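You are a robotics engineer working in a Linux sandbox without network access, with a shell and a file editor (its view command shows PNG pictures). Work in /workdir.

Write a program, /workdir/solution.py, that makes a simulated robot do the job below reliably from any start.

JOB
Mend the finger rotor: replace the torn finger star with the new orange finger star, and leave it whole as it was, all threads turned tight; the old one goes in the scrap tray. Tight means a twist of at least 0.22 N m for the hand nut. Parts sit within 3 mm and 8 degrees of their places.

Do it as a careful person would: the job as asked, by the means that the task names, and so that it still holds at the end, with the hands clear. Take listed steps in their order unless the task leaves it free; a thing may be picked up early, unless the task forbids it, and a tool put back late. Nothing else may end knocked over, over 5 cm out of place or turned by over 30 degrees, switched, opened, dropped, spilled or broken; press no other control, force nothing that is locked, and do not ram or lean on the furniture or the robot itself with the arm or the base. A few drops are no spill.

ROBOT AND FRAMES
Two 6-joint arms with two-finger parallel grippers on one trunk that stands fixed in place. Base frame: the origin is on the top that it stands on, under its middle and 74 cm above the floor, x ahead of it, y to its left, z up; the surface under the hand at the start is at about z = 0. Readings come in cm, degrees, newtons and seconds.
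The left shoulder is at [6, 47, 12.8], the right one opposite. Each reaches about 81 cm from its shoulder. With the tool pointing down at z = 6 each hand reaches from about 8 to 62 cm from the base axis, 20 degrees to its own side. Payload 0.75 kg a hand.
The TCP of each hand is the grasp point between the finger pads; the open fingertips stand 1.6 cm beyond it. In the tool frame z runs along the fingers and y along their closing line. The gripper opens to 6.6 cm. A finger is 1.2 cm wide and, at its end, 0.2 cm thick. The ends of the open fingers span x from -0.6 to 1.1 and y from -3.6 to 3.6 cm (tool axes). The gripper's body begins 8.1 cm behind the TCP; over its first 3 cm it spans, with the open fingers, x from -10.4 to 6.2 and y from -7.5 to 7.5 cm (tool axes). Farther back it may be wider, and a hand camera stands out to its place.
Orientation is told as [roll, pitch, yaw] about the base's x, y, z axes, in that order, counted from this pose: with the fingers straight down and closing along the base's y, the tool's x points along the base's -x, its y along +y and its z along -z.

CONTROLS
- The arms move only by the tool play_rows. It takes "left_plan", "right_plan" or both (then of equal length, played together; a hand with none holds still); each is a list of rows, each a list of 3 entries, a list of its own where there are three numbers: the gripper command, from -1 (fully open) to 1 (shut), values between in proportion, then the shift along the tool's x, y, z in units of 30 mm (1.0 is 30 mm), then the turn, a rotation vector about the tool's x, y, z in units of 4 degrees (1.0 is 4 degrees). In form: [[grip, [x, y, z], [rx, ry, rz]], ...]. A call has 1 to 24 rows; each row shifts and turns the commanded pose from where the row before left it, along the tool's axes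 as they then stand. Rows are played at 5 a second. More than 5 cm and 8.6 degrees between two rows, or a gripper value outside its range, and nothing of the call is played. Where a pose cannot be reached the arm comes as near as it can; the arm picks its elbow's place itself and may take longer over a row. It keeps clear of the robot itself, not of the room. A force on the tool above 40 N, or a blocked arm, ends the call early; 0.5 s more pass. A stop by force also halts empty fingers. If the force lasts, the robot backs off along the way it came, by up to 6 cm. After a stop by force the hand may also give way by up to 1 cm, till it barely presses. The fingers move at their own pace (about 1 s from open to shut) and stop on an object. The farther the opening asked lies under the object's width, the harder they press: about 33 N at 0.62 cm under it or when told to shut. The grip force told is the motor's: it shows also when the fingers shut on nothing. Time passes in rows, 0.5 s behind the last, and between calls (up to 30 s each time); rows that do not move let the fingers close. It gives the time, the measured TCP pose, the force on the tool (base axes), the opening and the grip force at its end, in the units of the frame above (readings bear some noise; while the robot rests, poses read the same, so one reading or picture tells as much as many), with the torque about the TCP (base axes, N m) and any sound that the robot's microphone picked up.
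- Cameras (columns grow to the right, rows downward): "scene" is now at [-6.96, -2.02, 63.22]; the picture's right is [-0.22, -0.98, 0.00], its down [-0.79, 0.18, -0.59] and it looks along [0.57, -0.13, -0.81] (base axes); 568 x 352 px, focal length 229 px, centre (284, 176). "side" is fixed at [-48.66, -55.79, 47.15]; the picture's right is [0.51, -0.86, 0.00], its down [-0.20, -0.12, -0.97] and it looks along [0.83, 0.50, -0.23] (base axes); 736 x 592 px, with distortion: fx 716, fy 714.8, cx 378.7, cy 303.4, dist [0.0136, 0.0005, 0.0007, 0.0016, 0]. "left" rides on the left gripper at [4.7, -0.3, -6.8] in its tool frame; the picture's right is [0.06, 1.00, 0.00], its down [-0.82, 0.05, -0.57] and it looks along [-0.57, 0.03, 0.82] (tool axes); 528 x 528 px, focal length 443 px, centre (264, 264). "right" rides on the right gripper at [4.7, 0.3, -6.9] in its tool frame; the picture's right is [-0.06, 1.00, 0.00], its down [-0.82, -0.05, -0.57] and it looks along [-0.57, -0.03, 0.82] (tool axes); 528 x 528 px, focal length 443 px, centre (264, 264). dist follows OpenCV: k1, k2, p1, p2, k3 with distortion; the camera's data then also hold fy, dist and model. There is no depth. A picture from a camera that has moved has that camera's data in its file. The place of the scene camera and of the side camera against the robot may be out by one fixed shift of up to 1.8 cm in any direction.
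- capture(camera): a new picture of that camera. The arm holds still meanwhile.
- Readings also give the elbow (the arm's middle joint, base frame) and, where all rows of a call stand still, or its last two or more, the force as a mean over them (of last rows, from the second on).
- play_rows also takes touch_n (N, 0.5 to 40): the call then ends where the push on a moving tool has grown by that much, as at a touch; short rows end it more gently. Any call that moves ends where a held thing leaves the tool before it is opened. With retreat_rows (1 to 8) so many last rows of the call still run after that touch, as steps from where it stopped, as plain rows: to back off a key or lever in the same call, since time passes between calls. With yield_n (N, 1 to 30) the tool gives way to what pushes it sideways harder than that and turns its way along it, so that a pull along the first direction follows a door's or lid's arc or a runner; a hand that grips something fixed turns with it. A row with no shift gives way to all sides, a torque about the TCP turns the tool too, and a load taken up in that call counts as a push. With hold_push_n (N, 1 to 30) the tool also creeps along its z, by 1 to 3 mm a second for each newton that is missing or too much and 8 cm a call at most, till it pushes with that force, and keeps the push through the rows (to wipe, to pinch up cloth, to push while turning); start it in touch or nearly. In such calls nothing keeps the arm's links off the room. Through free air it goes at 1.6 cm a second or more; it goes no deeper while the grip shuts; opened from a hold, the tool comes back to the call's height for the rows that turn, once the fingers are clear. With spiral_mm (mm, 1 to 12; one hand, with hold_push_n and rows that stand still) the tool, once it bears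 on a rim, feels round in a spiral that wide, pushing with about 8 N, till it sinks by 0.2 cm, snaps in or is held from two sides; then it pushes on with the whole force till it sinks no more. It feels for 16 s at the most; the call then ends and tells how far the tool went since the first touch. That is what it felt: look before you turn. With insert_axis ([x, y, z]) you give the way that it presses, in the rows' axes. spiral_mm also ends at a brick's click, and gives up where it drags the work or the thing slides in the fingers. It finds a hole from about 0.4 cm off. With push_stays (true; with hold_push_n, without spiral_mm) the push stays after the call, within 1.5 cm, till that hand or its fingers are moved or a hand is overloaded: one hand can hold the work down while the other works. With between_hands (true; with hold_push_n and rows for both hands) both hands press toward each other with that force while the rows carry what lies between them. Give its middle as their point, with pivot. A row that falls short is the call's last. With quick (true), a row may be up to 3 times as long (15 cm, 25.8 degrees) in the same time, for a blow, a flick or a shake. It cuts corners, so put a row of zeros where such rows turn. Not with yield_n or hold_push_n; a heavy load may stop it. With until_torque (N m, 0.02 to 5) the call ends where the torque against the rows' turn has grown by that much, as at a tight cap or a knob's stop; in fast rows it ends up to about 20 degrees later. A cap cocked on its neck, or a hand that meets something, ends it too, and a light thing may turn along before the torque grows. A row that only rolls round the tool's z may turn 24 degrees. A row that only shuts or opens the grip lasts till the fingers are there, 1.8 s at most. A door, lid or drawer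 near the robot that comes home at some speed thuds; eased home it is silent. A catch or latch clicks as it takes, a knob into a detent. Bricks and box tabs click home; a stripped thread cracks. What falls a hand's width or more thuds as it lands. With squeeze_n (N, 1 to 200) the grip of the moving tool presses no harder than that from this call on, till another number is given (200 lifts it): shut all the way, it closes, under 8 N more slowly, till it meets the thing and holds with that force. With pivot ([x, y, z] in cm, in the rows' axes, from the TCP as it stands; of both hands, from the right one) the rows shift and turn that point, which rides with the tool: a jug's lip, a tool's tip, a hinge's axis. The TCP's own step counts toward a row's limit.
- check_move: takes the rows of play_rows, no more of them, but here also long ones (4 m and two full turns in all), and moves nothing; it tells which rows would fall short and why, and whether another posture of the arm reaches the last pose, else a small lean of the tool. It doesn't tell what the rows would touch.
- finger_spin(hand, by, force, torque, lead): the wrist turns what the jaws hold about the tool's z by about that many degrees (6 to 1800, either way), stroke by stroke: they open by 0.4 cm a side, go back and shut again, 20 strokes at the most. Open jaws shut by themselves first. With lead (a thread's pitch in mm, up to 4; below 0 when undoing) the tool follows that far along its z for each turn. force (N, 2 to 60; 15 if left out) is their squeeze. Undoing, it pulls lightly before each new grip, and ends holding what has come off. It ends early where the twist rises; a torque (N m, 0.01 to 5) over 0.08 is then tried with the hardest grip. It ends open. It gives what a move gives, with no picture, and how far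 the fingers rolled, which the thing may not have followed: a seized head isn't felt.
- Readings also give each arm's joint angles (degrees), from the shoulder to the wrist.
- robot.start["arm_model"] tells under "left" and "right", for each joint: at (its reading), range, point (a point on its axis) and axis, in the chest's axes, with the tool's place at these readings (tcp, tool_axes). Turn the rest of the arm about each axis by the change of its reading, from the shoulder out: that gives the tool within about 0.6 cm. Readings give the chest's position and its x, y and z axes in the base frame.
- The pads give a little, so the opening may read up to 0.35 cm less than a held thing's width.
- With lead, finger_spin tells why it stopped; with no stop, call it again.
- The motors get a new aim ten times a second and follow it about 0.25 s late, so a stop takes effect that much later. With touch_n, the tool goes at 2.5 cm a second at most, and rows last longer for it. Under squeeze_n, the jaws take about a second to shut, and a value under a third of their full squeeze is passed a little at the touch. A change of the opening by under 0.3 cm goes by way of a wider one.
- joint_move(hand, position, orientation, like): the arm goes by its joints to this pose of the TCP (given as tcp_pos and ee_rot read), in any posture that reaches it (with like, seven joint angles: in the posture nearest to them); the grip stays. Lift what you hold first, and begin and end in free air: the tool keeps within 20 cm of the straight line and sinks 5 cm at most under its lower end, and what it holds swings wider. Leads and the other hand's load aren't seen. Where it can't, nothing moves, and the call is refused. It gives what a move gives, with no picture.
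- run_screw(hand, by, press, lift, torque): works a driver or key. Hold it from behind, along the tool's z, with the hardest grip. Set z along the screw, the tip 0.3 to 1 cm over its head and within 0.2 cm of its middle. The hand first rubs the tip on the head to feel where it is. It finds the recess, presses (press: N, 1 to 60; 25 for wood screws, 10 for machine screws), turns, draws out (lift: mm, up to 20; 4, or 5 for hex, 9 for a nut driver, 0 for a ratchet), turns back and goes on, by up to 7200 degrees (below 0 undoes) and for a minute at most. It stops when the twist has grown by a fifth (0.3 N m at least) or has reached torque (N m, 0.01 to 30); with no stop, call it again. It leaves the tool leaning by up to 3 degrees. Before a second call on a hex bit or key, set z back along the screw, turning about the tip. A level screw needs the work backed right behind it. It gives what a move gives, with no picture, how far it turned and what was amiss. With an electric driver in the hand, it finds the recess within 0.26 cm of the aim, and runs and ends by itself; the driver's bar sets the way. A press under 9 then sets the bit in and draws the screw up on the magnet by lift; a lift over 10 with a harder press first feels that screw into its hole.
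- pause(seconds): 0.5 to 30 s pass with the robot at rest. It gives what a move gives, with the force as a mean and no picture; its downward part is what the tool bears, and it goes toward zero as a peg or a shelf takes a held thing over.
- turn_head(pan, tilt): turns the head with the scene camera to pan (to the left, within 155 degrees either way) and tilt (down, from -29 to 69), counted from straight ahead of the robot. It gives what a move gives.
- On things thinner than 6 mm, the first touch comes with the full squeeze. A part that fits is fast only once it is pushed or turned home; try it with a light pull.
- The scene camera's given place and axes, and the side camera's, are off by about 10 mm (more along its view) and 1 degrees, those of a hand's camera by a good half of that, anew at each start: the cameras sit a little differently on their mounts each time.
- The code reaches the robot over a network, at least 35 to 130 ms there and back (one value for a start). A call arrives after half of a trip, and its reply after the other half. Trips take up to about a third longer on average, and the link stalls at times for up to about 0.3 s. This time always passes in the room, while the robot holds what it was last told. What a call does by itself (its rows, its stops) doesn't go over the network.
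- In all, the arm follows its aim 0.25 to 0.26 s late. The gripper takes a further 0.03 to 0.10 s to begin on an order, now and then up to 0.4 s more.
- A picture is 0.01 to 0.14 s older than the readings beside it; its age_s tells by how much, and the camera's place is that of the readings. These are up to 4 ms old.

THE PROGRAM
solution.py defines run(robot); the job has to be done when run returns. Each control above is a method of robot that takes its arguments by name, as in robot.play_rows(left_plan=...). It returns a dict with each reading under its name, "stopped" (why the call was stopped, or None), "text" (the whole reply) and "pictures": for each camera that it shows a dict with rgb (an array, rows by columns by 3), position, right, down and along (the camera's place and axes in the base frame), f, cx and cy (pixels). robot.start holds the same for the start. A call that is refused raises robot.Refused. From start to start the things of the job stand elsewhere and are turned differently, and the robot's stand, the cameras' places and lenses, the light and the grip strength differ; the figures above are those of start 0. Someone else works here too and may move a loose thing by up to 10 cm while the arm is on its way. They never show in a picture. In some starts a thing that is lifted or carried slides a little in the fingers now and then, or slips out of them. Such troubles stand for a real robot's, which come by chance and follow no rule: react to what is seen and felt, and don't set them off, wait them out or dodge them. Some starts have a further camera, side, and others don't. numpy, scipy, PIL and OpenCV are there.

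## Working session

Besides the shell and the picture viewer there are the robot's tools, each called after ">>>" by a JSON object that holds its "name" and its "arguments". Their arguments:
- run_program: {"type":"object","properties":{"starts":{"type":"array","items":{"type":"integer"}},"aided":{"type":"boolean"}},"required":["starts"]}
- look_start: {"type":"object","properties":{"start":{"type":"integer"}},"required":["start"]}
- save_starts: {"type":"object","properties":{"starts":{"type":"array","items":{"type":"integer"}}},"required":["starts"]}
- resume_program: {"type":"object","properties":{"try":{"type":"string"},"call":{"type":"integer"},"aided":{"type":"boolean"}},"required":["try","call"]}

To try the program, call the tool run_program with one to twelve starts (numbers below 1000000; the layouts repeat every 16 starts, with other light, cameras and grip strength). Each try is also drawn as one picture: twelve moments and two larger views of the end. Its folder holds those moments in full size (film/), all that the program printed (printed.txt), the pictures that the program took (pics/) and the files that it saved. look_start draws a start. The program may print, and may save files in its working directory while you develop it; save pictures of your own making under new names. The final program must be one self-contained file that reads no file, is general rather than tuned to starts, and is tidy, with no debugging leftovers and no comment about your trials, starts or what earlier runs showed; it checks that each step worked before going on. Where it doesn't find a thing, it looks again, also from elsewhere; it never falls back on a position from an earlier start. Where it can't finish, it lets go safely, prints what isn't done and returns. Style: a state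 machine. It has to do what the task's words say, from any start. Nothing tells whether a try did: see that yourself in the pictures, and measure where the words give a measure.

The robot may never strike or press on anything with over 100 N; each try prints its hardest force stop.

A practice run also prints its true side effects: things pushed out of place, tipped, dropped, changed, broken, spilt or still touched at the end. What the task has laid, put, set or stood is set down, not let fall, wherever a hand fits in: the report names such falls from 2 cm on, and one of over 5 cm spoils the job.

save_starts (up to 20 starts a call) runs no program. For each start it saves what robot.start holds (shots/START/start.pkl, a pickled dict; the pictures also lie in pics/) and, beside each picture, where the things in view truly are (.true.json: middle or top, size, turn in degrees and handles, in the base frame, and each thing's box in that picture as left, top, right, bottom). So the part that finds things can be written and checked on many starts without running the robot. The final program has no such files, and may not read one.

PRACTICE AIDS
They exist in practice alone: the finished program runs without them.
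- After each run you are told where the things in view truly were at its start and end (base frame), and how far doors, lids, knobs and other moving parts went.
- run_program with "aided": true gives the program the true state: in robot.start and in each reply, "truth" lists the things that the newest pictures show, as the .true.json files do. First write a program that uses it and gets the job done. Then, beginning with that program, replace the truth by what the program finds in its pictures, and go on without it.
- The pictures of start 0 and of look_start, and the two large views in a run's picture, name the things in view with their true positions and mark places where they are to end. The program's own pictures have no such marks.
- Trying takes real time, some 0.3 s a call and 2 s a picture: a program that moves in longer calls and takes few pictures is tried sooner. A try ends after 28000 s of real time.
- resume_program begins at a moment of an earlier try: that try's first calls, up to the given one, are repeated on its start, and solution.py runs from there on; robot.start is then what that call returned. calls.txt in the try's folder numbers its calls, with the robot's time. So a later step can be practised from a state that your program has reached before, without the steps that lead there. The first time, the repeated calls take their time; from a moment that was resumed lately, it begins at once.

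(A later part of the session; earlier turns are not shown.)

>>> {"name": "run_program", "arguments": {"starts": [135,136,137,138,139,140,141,142,143,144,145,146]}}

```text
start 135: the program ran to its end; ended at 682 s after 424 calls; force stops 0; side effects: none; picture: runs/031_start135/film.png
truly, at the start (base frame, cm): orange finger star middle [23.5, 5.0, 4.2], turned -90.0 degrees; spacer middle [23.5, 5.0, 6.2], turned -90.0 degrees; green finger star middle [23.5, 5.0, 8.2], turned -90.0 degrees; spacer middle [23.5, 5.0, 10.2], turned -90.0 degrees; orange finger star middle [30.8, -8.8, 1.2], turned -40.0 degrees; spacer middle [23.5, 5.0, 14.2], turned -90.0 degrees; green finger star middle [23.5, 5.0, 16.2], turned -90.0 degrees; pressure ring middle [23.5, 5.0, 17.9], turned -90.0 degrees; hand nut middle [23.5, 5.0, 19.5], turned -90.0 degrees; torn finger star middle [23.5, 5.0, 12.2], turned -90.0 degrees; rotor scrap top [29.0, -35.0, 0.4], turned -90.0 degrees; scrap tray middle [29.0, -35.0, 1.8], turned -90.0 degrees; leaflet middle [54.6, -28.9, 13.3], turned -90.0 degrees
truly, at the end (base frame, cm): orange finger star middle [23.5, 5.0, 4.2], turned -90.0 degrees; spacer middle [23.5, 5.0, 6.2], turned -90.0 degrees; green finger star middle [23.5, 5.0, 8.2], turned -90.0 degrees; spacer middle [23.5, 5.0, 10.2], turned -89.0 degrees; orange finger star middle [23.5, 5.0, 12.2], turned -89.0 degrees; spacer middle [23.4, 5.0, 14.2], turned -106.0 degrees; green finger star middle [23.5, 5.0, 16.2], turned -149.0 degrees; pressure ring middle [23.6, 5.0, 17.9], turned 48.0 degrees; hand nut middle [23.5, 5.0, 19.5], turned -13.0 degrees; torn finger star middle [29.4, -35.2, 1.6], turned -150.0 degrees; rotor scrap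 top [29.0, -35.0, 0.4], turned -90.0 degrees; filter screen middle [44.5, -55.0, 2.9], turned -98.0 degrees; scrap tray middle [29.0, -35.0, 1.8], turned -90.0 degrees; leaflet middle [54.6, -28.9, 13.3], turned -90.0 degrees; grease box middle [65.0, 49.0, 3.5], turned -84.0 degrees
pick_up: the spacer is not where it was last seen
pick_up: the left arm was stopped in row 5 (left hand): the held thing left the tool; the commanded pose is now the measured one
The rotor is mended, its nut is tight and the torn star lies in the scrap tray.

start 136: the program ran to its end; ended at 647 s after 407 calls; force stops 0; side effects: none; picture: runs/031_start136/film.png
truly, at the start (base frame, cm): orange finger star middle [23.5, 5.0, 4.2], turned -90.0 degrees; spacer middle [23.5, 5.0, 6.2], turned -90.0 degrees; green finger star middle [23.5, 5.0, 8.2], turned -90.0 degrees; spacer middle [23.5, 5.0, 10.2], turned -90.0 degrees; orange finger star middle [23.2, -10.4, 1.2], turned 147.0 degrees; spacer middle [23.5, 5.0, 14.2], turned -90.0 degrees; green finger star middle [23.5, 5.0, 16.2], turned -90.0 degrees; pressure ring middle [23.5, 5.0, 17.9], turned -90.0 degrees; hand nut middle [23.5, 5.0, 19.5], turned -90.0 degrees; torn finger star middle [23.5, 5.0, 12.2], turned -90.0 degrees; rotor scrap top [29.0, -35.0, 0.4], turned -90.0 degrees; leaflet middle [54.3, -13.7, 13.3], turned -88.0 degrees; scrap tray middle [29.0, -35.0, 1.8], turned -90.0 degrees
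truly, at the end (base frame, cm): orange finger star middle [23.5, 5.0, 4.2], turned -90.0 degrees; spacer middle [23.5, 5.0, 6.2], turned -90.0 degrees; green finger star middle [23.5, 5.0, 8.2], turned -90.0 degrees; spacer middle [23.5, 5.0, 10.2], turned -90.0 degrees; orange finger star middle [23.5, 5.0, 12.2], turned -150.0 degrees; spacer middle [23.6, 5.0, 14.2], turned 48.0 degrees; green finger star middle [23.5, 5.0, 16.2], turned -90.0 degrees; pressure ring middle [23.5, 5.0, 17.9], turned -112.0 degrees; hand nut middle [23.5, 5.0, 19.5], turned -13.0 degrees; torn finger star middle [29.1, -35.1, 1.6], turned 0.0 degrees; rotor scrap top [29.0, -35.0, 0.4], turned -90.0 degrees; scrap tray middle [29.0, -35.0, 1.8], turned -90.0 degrees; filter screen middle [44.5, -55.0, 2.9], turned -98.0 degrees; grease box middle [65.0, 49.0, 3.5], turned -84.0 degrees
The rotor is mended, its nut is tight and the torn star lies in the scrap tray.

start 137: the program ran to its end; ended at 625 s after 395 calls; force stops 0; side effects: none; picture: runs/031_start137/film.png
truly, at the start (base frame, cm): orange finger star middle [23.5, 5.0, 4.2], turned -90.0 degrees; spacer middle [23.5, 5.0, 6.2], turned -90.0 degrees; green finger star middle [23.5, 5.0, 8.2], turned -90.0 degrees; spacer middle [23.5, 5.0, 10.2], turned -90.0 degrees; orange finger star middle [33.5, -6.4, 1.2], turned -112.0 degrees; spacer middle [23.5, 5.0, 14.2], turned -90.0 degrees; green finger star middle [23.5, 5.0, 16.2], turned -90.0 degrees; pressure ring middle [23.5, 5.0, 17.9], turned -90.0 degrees; hand nut middle [23.5, 5.0, 19.5], turned -90.0 degrees; torn finger star middle [23.5, 5.0, 12.2], turned -90.0 degrees; rotor scrap top [29.0, -35.0, 0.4], turned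 -90.0 degrees; scrap tray middle [29.0, -35.0, 1.8], turned -90.0 degrees; leaflet middle [57.3, -23.0, 13.3], turned -94.0 degrees
truly, at the end (base frame, cm): orange finger star middle [23.5, 5.0, 4.2], turned -90.0 degrees; spacer middle [23.5, 5.0, 6.2], turned -90.0 degrees; green finger star middle [23.5, 5.0, 8.2], turned -90.0 degrees; spacer middle [23.5, 5.0, 10.2], turned -90.0 degrees; orange finger star middle [23.5, 5.0, 12.2], turned -90.0 degrees; spacer middle [23.5, 5.1, 14.2], turned -90.0 degrees; green finger star middle [23.5, 5.0, 16.2], turned -90.0 degrees; pressure ring middle [23.6, 5.0, 17.9], turned 144.0 degrees; hand nut middle [23.5, 5.0, 19.5], turned -73.0 degrees; torn finger star middle [28.8, -35.1, 1.6], turned -150.0 degrees; rotor scrap top [29.0, -35.0, 0.4], turned -90.0 degrees; filter screen middle [44.5, -55.0, 2.9], turned -98.0 degrees; scrap tray middle [29.0, -35.0, 1.8], turned -90.0 degrees; leaflet middle [57.3, -23.0, 13.3], turned -94.0 degrees; grease box middle [65.0, 49.0, 3.5], turned -84.0 degrees
The rotor is mended, its nut is tight and the torn star lies in the scrap tray.

start 138: the program ran to its end; ended at 576 s after 361 calls; force stops 0; side effects: none; picture: runs/031_start138/film.png
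truly, at the start (base frame, cm): orange finger star middle [23.5, 5.0, 4.2], turned -90.0 degrees; spacer middle [23.5, 5.0, 6.2], turned -90.0 degrees; green finger star middle [23.5, 5.0, 8.2], turned -90.0 degrees; spacer middle [23.5, 5.0, 10.2], turned -90.0 degrees; orange finger star middle [37.2, 1.2, 1.2], turned -134.0 degrees; spacer middle [23.5, 5.0, 14.2], turned -90.0 degrees; green finger star middle [23.5, 5.0, 16.2], turned -90.0 degrees; pressure ring middle [23.5, 5.0, 17.9], turned -90.0 degrees; hand nut middle [23.5, 5.0, 19.5], turned -90.0 degrees; torn finger star middle [23.5, 5.0, 12.2], turned -90.0 degrees; rotor scrap top [29.0, -35.0, 0.4], turned -90.0 degrees; scrap tray middle [29.0, -35.0, 1.8], turned -90.0 degrees
truly, at the end (base frame, cm): orange finger star middle [23.5, 5.0, 4.2], turned -90.0 degrees; spacer middle [23.5, 5.0, 6.2], turned -90.0 degrees; green finger star middle [23.5, 5.0, 8.2], turned -90.0 degrees; spacer middle [23.5, 5.0, 10.2], turned -90.0 degrees; orange finger star middle [23.5, 5.0, 12.2], turned 150.0 degrees; spacer middle [23.5, 5.0, 14.2], turned 47.0 degrees; green finger star middle [23.5, 5.0, 16.2], turned -90.0 degrees; pressure ring middle [23.5, 4.9, 17.9], turned -114.0 degrees; hand nut middle [23.5, 5.0, 19.5], turned 49.0 degrees; torn finger star middle [29.0, -35.6, 1.6], turned -136.0 degrees; rotor scrap top [29.0, -35.0, 0.4], turned -90.0 degrees; scrap tray middle [29.0, -35.0, 1.8], turned -90.0 degrees; filter screen middle [44.5, -55.0, 2.9], turned -98.0 degrees; leaflet middle [61.0, -30.5, 13.3], turned -88.0 degrees; grease box middle [65.0, 49.0, 3.5], turned -84.0 degrees
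The rotor is mended, its nut is tight and the torn star lies in the scrap tray.

start 139: the program ran to its end; ended at 605 s after 394 calls; force stops 0; side effects: none; picture: runs/031_start139/film.png
truly, at the start (base frame, cm): orange finger star middle [23.5, 5.0, 4.2], turned -90.0 degrees; spacer middle [23.5, 5.0, 6.2], turned -90.0 degrees; green finger star middle [23.5, 5.0, 8.2], turned -90.0 degrees; spacer middle [23.5, 5.0, 10.2], turned -90.0 degrees; orange finger star middle [34.2, -14.0, 1.2], turned -166.0 degrees; spacer middle [23.5, 5.0, 14.2], turned -90.0 degrees; green finger star middle [23.5, 5.0, 16.2], turned -90.0 degrees; pressure ring middle [23.5, 5.0, 17.9], turned -90.0 degrees; hand nut middle [23.5, 5.0, 19.5], turned -90.0 degrees; torn finger star middle [23.5, 5.0, 12.2], turned -90.0 degrees; rotor scrap top [29.0, -35.0, 0.4], turned -90.0 degrees; scrap tray middle [29.0, -35.0, 1.8], turned -90.0 degrees; leaflet middle [60.6, -20.6, 13.3], turned -97.0 degrees
truly, at the end (base frame, cm): orange finger star middle [23.5, 5.0, 4.2], turned -90.0 degrees; spacer middle [23.5, 5.0, 6.2], turned -90.0 degrees; green finger star middle [23.5, 5.0, 8.2], turned -90.0 degrees; spacer middle [23.5, 5.0, 10.2], turned -90.0 degrees; orange finger star middle [23.5, 5.0, 12.2], turned -150.0 degrees; spacer middle [23.5, 5.1, 14.2], turned -82.0 degrees; green finger star middle [23.5, 5.0, 16.2], turned -90.0 degrees; pressure ring middle [23.4, 5.0, 17.9], turned -88.0 degrees; hand nut middle [23.5, 5.0, 19.5], turned -13.0 degrees; torn finger star middle [29.3, -35.4, 1.6], turned 165.0 degrees; rotor scrap top [29.0, -35.0, 0.4], turned -90.0 degrees; scrap tray middle [29.0, -35.0, 1.8], turned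 -90.0 degrees; filter screen middle [44.5, -55.0, 2.9], turned -98.0 degrees; grease box middle [65.0, 49.0, 3.5], turned -84.0 degrees; leaflet middle [60.6, -20.6, 13.3], turned -97.0 degrees
The rotor is mended, its nut is tight and the torn star lies in the scrap tray.

start 140: the program ran to its end; ended at 648 s after 420 calls; force stops 0; side effects: none; picture: runs/031_start140/film.png
truly, at the start (base frame, cm): orange finger star middle [23.5, 5.0, 4.2], turned -90.0 degrees; spacer middle [23.5, 5.0, 6.2], turned -90.0 degrees; green finger star middle [23.5, 5.0, 8.2], turned -90.0 degrees; spacer middle [23.5, 5.0, 10.2], turned -90.0 degrees; orange finger star middle [35.6, -7.5, 1.2], turned -180.0 degrees; spacer middle [23.5, 5.0, 14.2], turned -90.0 degrees; green finger star middle [23.5, 5.0, 16.2], turned -90.0 degrees; pressure ring middle [23.5, 5.0, 17.9], turned -90.0 degrees; hand nut middle [23.5, 5.0, 19.5], turned -90.0 degrees; torn finger star middle [23.5, 5.0, 12.2], turned -90.0 degrees; rotor scrap top [29.0, -35.0, 0.4], turned -90.0 degrees; leaflet middle [55.1, -22.3, 13.3], turned -91.0 degrees; scrap tray middle [29.0, -35.0, 1.8], turned -90.0 degrees
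truly, at the end (base frame, cm): orange finger star middle [23.5, 5.0, 4.2], turned -90.0 degrees; spacer middle [23.5, 5.0, 6.2], turned -90.0 degrees; green finger star middle [23.5, 5.0, 8.2], turned -90.0 degrees; spacer middle [23.5, 5.0, 10.2], turned -90.0 degrees; orange finger star middle [23.5, 5.0, 12.2], turned -149.0 degrees; spacer middle [23.6, 4.9, 14.2], turned -104.0 degrees; green finger star middle [23.5, 5.0, 16.2], turned -90.0 degrees; pressure ring middle [23.5, 5.0, 17.9], turned -77.0 degrees; hand nut middle [23.5, 5.0, 19.5], turned -12.0 degrees; torn finger star middle [28.9, -35.2, 1.6], turned -150.0 degrees; rotor scrap top [29.0, -35.0, 0.4], turned -90.0 degrees; scrap tray middle [29.0, -35.0, 1.8], turned -90.0 degrees; filter screen middle [44.5, -55.0, 2.9], turned -98.0 degrees; leaflet middle [55.1, -22.3, 13.3], turned -91.0 degrees; grease box middle [65.0, 49.0, 3.5], turned -84.0 degrees
The rotor is mended, its nut is tight and the torn star lies in the scrap tray.

start 141: the program ran to its end; ended at 579 s after 378 calls; force stops 0; side effects: none; picture: runs/031_start141/film.png
truly, at the start (base frame, cm): orange finger star middle [23.5, 5.0, 4.2], turned -90.0 degrees; spacer middle [23.5, 5.0, 6.2], turned -90.0 degrees; green finger star middle [23.5, 5.0, 8.2], turned -90.0 degrees; spacer middle [23.5, 5.0, 10.2], turned -90.0 degrees; orange finger star middle [31.7, -14.7, 1.2], turned 14.0 degrees; spacer middle [23.5, 5.0, 14.2], turned -90.0 degrees; green finger star middle [23.5, 5.0, 16.2], turned -90.0 degrees; pressure ring middle [23.5, 5.0, 17.9], turned -90.0 degrees; hand nut middle [23.5, 5.0, 19.5], turned -90.0 degrees; torn finger star middle [23.5, 5.0, 12.2], turned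 -90.0 degrees; rotor scrap top [29.0, -35.0, 0.4], turned -90.0 degrees; scrap tray middle [29.0, -35.0, 1.8], turned -90.0 degrees; leaflet middle [60.1, -26.3, 13.3], turned -91.0 degrees
truly, at the end (base frame, cm): orange finger star middle [23.5, 5.0, 4.2], turned -90.0 degrees; spacer middle [23.5, 5.0, 6.2], turned -90.0 degrees; green finger star middle [23.5, 5.0, 8.2], turned -90.0 degrees; spacer middle [23.5, 5.0, 10.2], turned -90.0 degrees; orange finger star middle [23.5, 5.0, 12.2], turned 90.0 degrees; spacer middle [23.5, 5.0, 14.2], turned -87.0 degrees; green finger star middle [23.5, 5.0, 16.2], turned -90.0 degrees; pressure ring middle [23.4, 5.0, 17.9], turned -135.0 degrees; hand nut middle [23.5, 5.0, 19.5], turned -15.0 degrees; torn finger star middle [29.4, -35.0, 1.6], turned 150.0 degrees; rotor scrap top [29.0, -35.0, 0.4], turned -90.0 degrees; filter screen middle [44.5, -55.0, 2.9], turned -98.0 degrees; scrap tray middle [29.0, -35.0, 1.8], turned -90.0 degrees; leaflet middle [60.1, -26.3, 13.3], turned -91.0 degrees; grease box middle [65.0, 49.0, 3.5], turned -84.0 degrees
The rotor is mended, its nut is tight and the torn star lies in the scrap tray.

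start 142: the program ran to its end; ended at 632 s after 399 calls; force stops 0; side effects: none; picture: runs/031_start142/film.png
truly, at the start (base frame, cm): orange finger star middle [23.5, 5.0, 4.2], turned -90.0 degrees; spacer middle [23.5, 5.0, 6.2], turned -90.0 degrees; green finger star middle [23.5, 5.0, 8.2], turned -90.0 degrees; spacer middle [23.5, 5.0, 10.2], turned -90.0 degrees; orange finger star middle [16.6, -13.3, 1.2], turned -79.0 degrees; spacer middle [23.5, 5.0, 14.2], turned -90.0 degrees; green finger star middle [23.5, 5.0, 16.2], turned -90.0 degrees; pressure ring middle [23.5, 5.0, 17.9], turned -90.0 degrees; hand nut middle [23.5, 5.0, 19.5], turned -90.0 degrees; torn finger star middle [23.5, 5.0, 12.2], turned -90.0 degrees; rotor scrap top [29.0, -35.0, 0.4], turned -90.0 degrees; scrap tray middle [29.0, -35.0, 1.8], turned -90.0 degrees; leaflet middle [56.1, -29.3, 13.3], turned -82.0 degrees
truly, at the end (base frame, cm): orange finger star middle [23.5, 5.0, 4.2], turned -90.0 degrees; spacer middle [23.5, 5.0, 6.2], turned -90.0 degrees; green finger star middle [23.5, 5.0, 8.2], turned -90.0 degrees; spacer middle [23.5, 5.0, 10.2], turned -90.0 degrees; orange finger star middle [23.5, 5.0, 12.2], turned -90.0 degrees; spacer middle [23.5, 5.1, 14.2], turned -74.0 degrees; green finger star middle [23.6, 5.0, 16.2], turned -90.0 degrees; pressure ring middle [23.5, 4.9, 17.9], turned -152.0 degrees; hand nut middle [23.5, 5.0, 19.5], turned 48.0 degrees; torn finger star middle [28.5, -35.5, 1.6], turned 0.0 degrees; rotor scrap top [29.0, -35.0, 0.4], turned -90.0 degrees; scrap tray middle [29.0, -35.0, 1.8], turned -90.0 degrees; filter screen middle [44.5, -55.0, 2.9], turned -98.0 degrees; leaflet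 middle [56.1, -29.3, 13.3], turned -82.0 degrees; grease box middle [65.0, 49.0, 3.5], turned -84.0 degrees
The rotor is mended, its nut is tight and the torn star lies in the scrap tray.

start 143: the program ran to its end; ended at 616 s after 402 calls; force stops 0; side effects: none; picture: runs/031_start143/film.png
truly, at the start (base frame, cm): orange finger star middle [23.5, 5.0, 4.2], turned -90.0 degrees; spacer middle [23.5, 5.0, 6.2], turned -90.0 degrees; green finger star middle [23.5, 5.0, 8.2], turned -90.0 degrees; spacer middle [23.5, 5.0, 10.2], turned -90.0 degrees; orange finger star middle [35.9, -2.5, 1.2], turned 131.0 degrees; spacer middle [23.5, 5.0, 14.2], turned -90.0 degrees; green finger star middle [23.5, 5.0, 16.2], turned -90.0 degrees; pressure ring middle [23.5, 5.0, 17.9], turned -90.0 degrees; hand nut middle [23.5, 5.0, 19.5], turned -90.0 degrees; torn finger star middle [23.5, 5.0, 12.2], turned -90.0 degrees; rotor scrap top [29.0, -35.0, 0.4], turned -90.0 degrees; scrap tray middle [29.0, -35.0, 1.8], turned -90.0 degrees; leaflet middle [59.1, -14.4, 13.3], turned -93.0 degrees
truly, at the end (base frame, cm): orange finger star middle [23.5, 5.0, 4.2], turned -90.0 degrees; spacer middle [23.5, 5.0, 6.2], turned -90.0 degrees; green finger star middle [23.5, 5.0, 8.2], turned -90.0 degrees; spacer middle [23.5, 5.0, 10.2], turned -90.0 degrees; orange finger star middle [23.5, 5.0, 12.2], turned -150.0 degrees; spacer middle [23.4, 5.0, 14.2], turned 147.0 degrees; green finger star middle [23.5, 5.0, 16.2], turned -90.0 degrees; pressure ring middle [23.5, 5.1, 17.9], turned -114.0 degrees; hand nut middle [23.5, 5.0, 19.5], turned -12.0 degrees; torn finger star middle [28.9, -35.2, 1.6], turned 164.0 degrees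; rotor scrap top [29.0, -35.0, 0.4], turned -90.0 degrees; scrap tray middle [29.0, -35.0, 1.8], turned -90.0 degrees; filter screen middle [44.5, -55.0, 2.9], turned -98.0 degrees; grease box middle [65.0, 49.0, 3.5], turned -84.0 degrees
pick_up: the spacer is not where it was last seen
The rotor is mended, its nut is tight and the torn star lies in the scrap tray.

start 144: the program ran to its end; ended at 648 s after 413 calls; force stops 0; side effects: none; picture: runs/031_start144/film.png
truly, at the start (base frame, cm): orange finger star middle [23.5, 5.0, 4.2], turned -90.0 degrees; spacer middle [23.5, 5.0, 6.2], turned -90.0 degrees; green finger star middle [23.5, 5.0, 8.2], turned -90.0 degrees; spacer middle [23.5, 5.0, 10.2], turned -90.0 degrees; orange finger star middle [32.9, -9.0, 1.2], turned -157.0 degrees; spacer middle [23.5, 5.0, 14.2], turned -90.0 degrees; green finger star middle [23.5, 5.0, 16.2], turned -90.0 degrees; pressure ring middle [23.5, 5.0, 17.9], turned -90.0 degrees; hand nut middle [23.5, 5.0, 19.5], turned -90.0 degrees; torn finger star middle [23.5, 5.0, 12.2], turned -90.0 degrees; rotor scrap top [29.0, -35.0, 0.4], turned -90.0 degrees; scrap tray middle [29.0, -35.0, 1.8], turned -90.0 degrees
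truly, at the end (base frame, cm): orange finger star middle [23.5, 5.0, 4.2], turned -90.0 degrees; spacer middle [23.5, 5.0, 6.2], turned -90.0 degrees; green finger star middle [23.5, 5.0, 8.2], turned -90.0 degrees; spacer middle [23.5, 5.0, 10.2], turned -90.0 degrees; orange finger star middle [23.5, 5.0, 12.2], turned -30.0 degrees; spacer middle [23.6, 4.9, 14.2], turned -105.0 degrees; green finger star middle [23.5, 5.0, 16.2], turned -30.0 degrees; pressure ring middle [23.6, 5.0, 17.9], turned -97.0 degrees; hand nut middle [23.5, 5.0, 19.5], turned -12.0 degrees; torn finger star middle [28.5, -35.5, 1.6], turned -150.0 degrees; rotor scrap top [29.0, -35.0, 0.4], turned -90.0 degrees; scrap tray middle [29.0, -35.0, 1.8], turned -90.0 degrees; filter screen middle [44.5, -55.0, 2.9], turned -98.0 degrees; leaflet middle [60.2, -30.1, 13.3], turned -98.0 degrees; grease box middle [65.0, 49.0, 3.5], turned -84.0 degrees
The rotor is mended, its nut is tight and the torn star lies in the scrap tray.

start 145: the program ran to its end; ended at 648 s after 410 calls; force stops 0; side effects: none; picture: runs/031_start145/film.png
truly, at the start (base frame, cm): orange finger star middle [23.5, 5.0, 4.2], turned -90.0 degrees; spacer middle [23.5, 5.0, 6.2], turned -90.0 degrees; green finger star middle [23.5, 5.0, 8.2], turned -90.0 degrees; spacer middle [23.5, 5.0, 10.2], turned -90.0 degrees; orange finger star middle [22.6, -9.3, 1.2], turned 58.0 degrees; spacer middle [23.5, 5.0, 14.2], turned -90.0 degrees; green finger star middle [23.5, 5.0, 16.2], turned -90.0 degrees; pressure ring middle [23.5, 5.0, 17.9], turned -90.0 degrees; hand nut middle [23.5, 5.0, 19.5], turned -90.0 degrees; torn finger star middle [23.5, 5.0, 12.2], turned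 -90.0 degrees; rotor scrap top [29.0, -35.0, 0.4], turned -90.0 degrees; scrap tray middle [29.0, -35.0, 1.8], turned -90.0 degrees; leaflet middle [55.2, -23.3, 13.3], turned -78.0 degrees
truly, at the end (base frame, cm): orange finger star middle [23.5, 5.0, 4.2], turned -90.0 degrees; spacer middle [23.5, 5.0, 6.2], turned -90.0 degrees; green finger star middle [23.5, 5.0, 8.2], turned -90.0 degrees; spacer middle [23.5, 5.0, 10.2], turned -90.0 degrees; orange finger star middle [23.5, 5.0, 12.2], turned 30.0 degrees; spacer middle [23.6, 5.0, 14.2], turned -8.0 degrees; green finger star middle [23.5, 4.9, 16.2], turned -90.0 degrees; pressure ring middle [23.4, 5.0, 17.9], turned -153.0 degrees; hand nut middle [23.5, 5.0, 19.5], turned -13.0 degrees; torn finger star middle [29.0, -35.0, 1.6], turned 180.0 degrees; rotor scrap top [29.0, -35.0, 0.4], turned -90.0 degrees; filter screen middle [44.5, -55.0, 2.9], turned -98.0 degrees; scrap tray middle [29.0, -35.0, 1.8], turned -90.0 degrees; leaflet middle [55.2, -23.3, 13.3], turned -78.0 degrees; grease box middle [65.0, 49.0, 3.5], turned -84.0 degrees
pick_up: the green star is not where it was last seen
The rotor is mended, its nut is tight and the torn star lies in the scrap tray.

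start 146: the program ran to its end; ended at 667 s after 402 calls; force stops 0; side effects: none; picture: runs/031_start146/film.png
truly, at the start (base frame, cm): orange finger star middle [23.5, 5.0, 4.2], turned -90.0 degrees; spacer middle [23.5, 5.0, 6.2], turned -90.0 degrees; green finger star middle [23.5, 5.0, 8.2], turned -90.0 degrees; spacer middle [23.5, 5.0, 10.2], turned -90.0 degrees; orange finger star middle [23.0, -13.6, 1.2], turned 165.0 degrees; spacer middle [23.5, 5.0, 14.2], turned -90.0 degrees; green finger star middle [23.5, 5.0, 16.2], turned -90.0 degrees; pressure ring middle [23.5, 5.0, 17.9], turned -90.0 degrees; hand nut middle [23.5, 5.0, 19.5], turned -90.0 degrees; torn finger star middle [23.5, 5.0, 12.2], turned -90.0 degrees; rotor scrap top [29.0, -35.0, 0.4], turned -90.0 degrees; leaflet middle [52.8, -22.4, 13.3], turned -89.0 degrees; scrap tray middle [29.0, -35.0, 1.8], turned -90.0 degrees
truly, at the end (base frame, cm): orange finger star middle [23.5, 5.0, 4.2], turned -90.0 degrees; spacer middle [23.5, 5.0, 6.2], turned -90.0 degrees; green finger star middle [23.5, 5.0, 8.2], turned -90.0 degrees; spacer middle [23.5, 5.0, 10.2], turned -90.0 degrees; orange finger star middle [23.5, 5.0, 12.2], turned 150.0 degrees; spacer middle [23.5, 5.0, 14.2], turned -90.0 degrees; green finger star middle [23.5, 5.0, 16.2], turned -90.0 degrees; pressure ring middle [23.4, 5.0, 17.9], turned -127.0 degrees; hand nut middle [23.5, 5.0, 19.5], turned -13.0 degrees; torn finger star middle [29.3, -35.2, 1.6], turned 16.0 degrees; rotor scrap top [29.0, -35.0, 0.4], turned -90.0 degrees; filter screen middle [44.5, -55.0, 2.9], turned -98.0 degrees; scrap tray middle [29.0, -35.0, 1.8], turned -90.0 degrees; leaflet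 middle [52.8, -22.4, 13.3], turned -89.0 degrees; grease box middle [65.0, 49.0, 3.5], turned -84.0 degrees
The rotor is mended, its nut is tight and the torn star lies in the scrap tray.
```

```bash
cd /workdir && cmp solution.py dev/final_v8.py && echo same && wc -l solution.py && python3 -m py_compile solution.py && echo compiled && grep -nE "open\(|truth|pickle|imwrite|np\.load|np\.save" solution.py; ls runs | tail -30
```

```text
same
1990 solution.py
compiled
028_start122
028_start123
029_start115
029_start19
029_start211
029_start35
030_start124
030_start125
030_start126
030_start127
030_start128
030_start129
030_start130
030_start131
030_start132
030_start133
030_start134
030_start147
031_start135
031_start136
031_start137
031_start138
031_start139
031_start140
031_start141
031_start142
031_start143
031_start144
031_start145
031_start146
```

View /workdir/runs/031_start135/film.png

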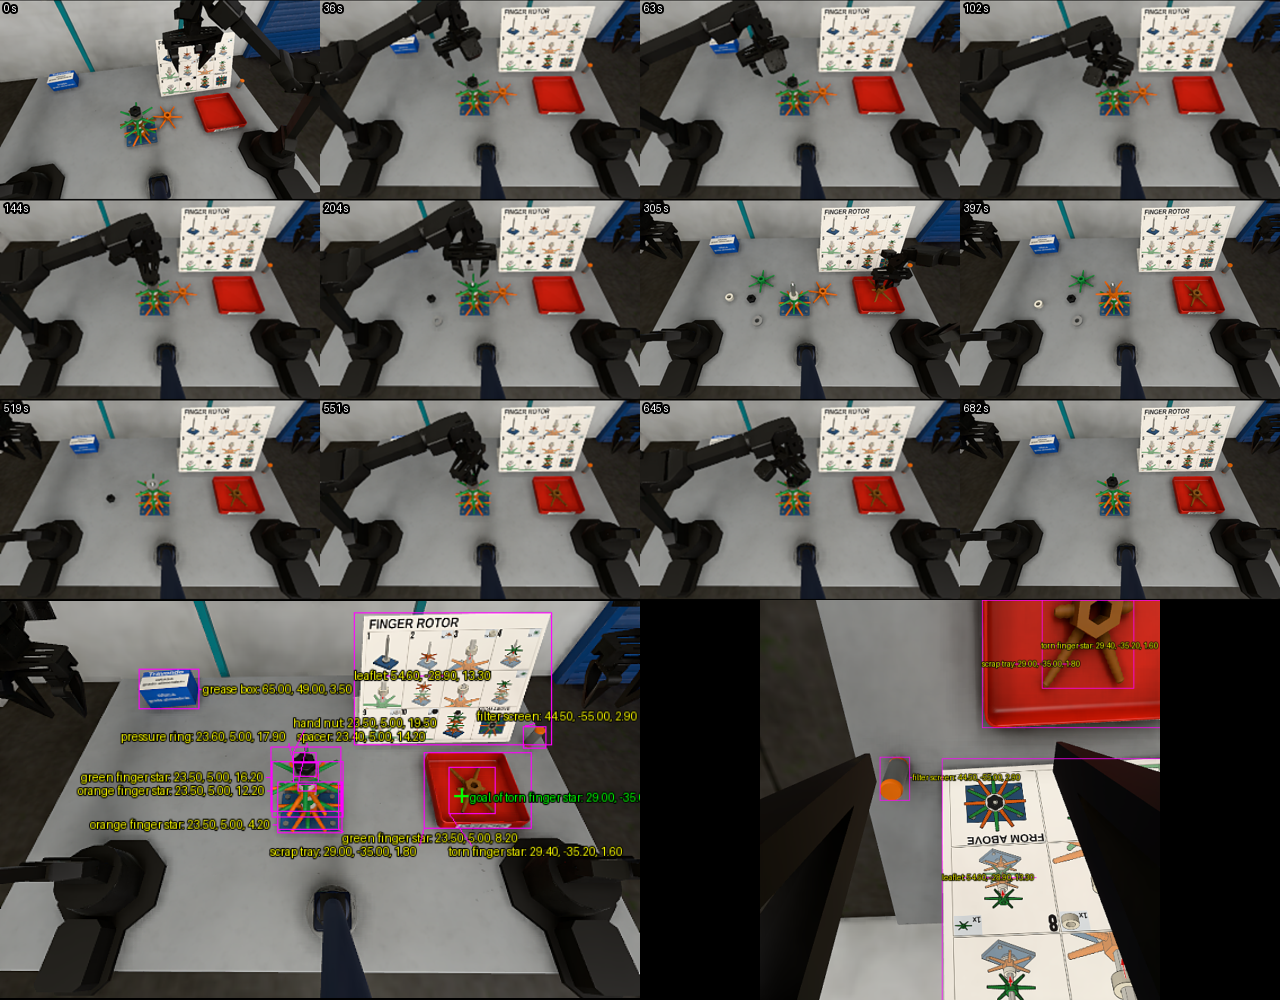

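```bash
cd /workdir && for d in runs/030_* runs/031_*; do echo "== $d"; cat $d/printed.txt | tail -12; done | cut -c1-200 | head -220; ls runs/031_start135
```

```text
== runs/030_start124
The rotor is mended, its nut is tight and the torn star lies in the scrap tray.
== runs/030_start125
The rotor is mended, its nut is tight and the torn star lies in the scrap tray.
== runs/030_start126
The rotor is mended, its nut is tight and the torn star lies in the scrap tray.
== runs/030_start127
mount: the pressure ring has shifted in the jaws
The rotor is mended, its nut is tight and the torn star lies in the scrap tray.
== runs/030_start128
The rotor is mended, its nut is tight and the torn star lies in the scrap tray.
== runs/030_start129
The rotor is mended, its nut is tight and the torn star lies in the scrap tray.
== runs/030_start130
The rotor is mended, its nut is tight and the torn star lies in the scrap tray.
== runs/030_start131
mount: the left hand has no free way to [23.6  0.2 24.2]
The rotor is mended, its nut is tight and the torn star lies in the scrap tray.
== runs/030_start132
The rotor is mended, its nut is tight and the torn star lies in the scrap tray.
== runs/030_start133
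The rotor is mended, its nut is tight and the torn star lies in the scrap tray.
== runs/030_start134
The rotor is mended, its nut is tight and the torn star lies in the scrap tray.
== runs/030_start147
The rotor is mended, its nut is tight and the torn star lies in the scrap tray.
== runs/031_start135
pick_up: the spacer is not where it was last seen
pick_up: the left arm was stopped in row 5 (left hand): the held thing left the tool; the commanded pose is now the measured one
The rotor is mended, its nut is tight and the torn star lies in the scrap tray.
== runs/031_start136
The rotor is mended, its nut is tight and the torn star lies in the scrap tray.
== runs/031_start137
The rotor is mended, its nut is tight and the torn star lies in the scrap tray.
== runs/031_start138
The rotor is mended, its nut is tight and the torn star lies in the scrap tray.
== runs/031_start139
The rotor is mended, its nut is tight and the torn star lies in the scrap tray.
== runs/031_start140
The rotor is mended, its nut is tight and the torn star lies in the scrap tray.
== runs/031_start141
The rotor is mended, its nut is tight and the torn star lies in the scrap tray.
== runs/031_start142
The rotor is mended, its nut is tight and the torn star lies in the scrap tray.
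== runs/031_start143
pick_up: the spacer is not where it was last seen
The rotor is mended, its nut is tight and the torn star lies in the scrap tray.
== runs/031_start144
The rotor is mended, its nut is tight and the torn star lies in the scrap tray.
== runs/031_start145
pick_up: the green star is not where it was last seen
The rotor is mended, its nut is tight and the torn star lies in the scrap tray.
== runs/031_start146
The rotor is mended, its nut is tight and the torn star lies in the scrap tray.
calls.txt
film
film.png
pics
printed.txt
solution.py
```

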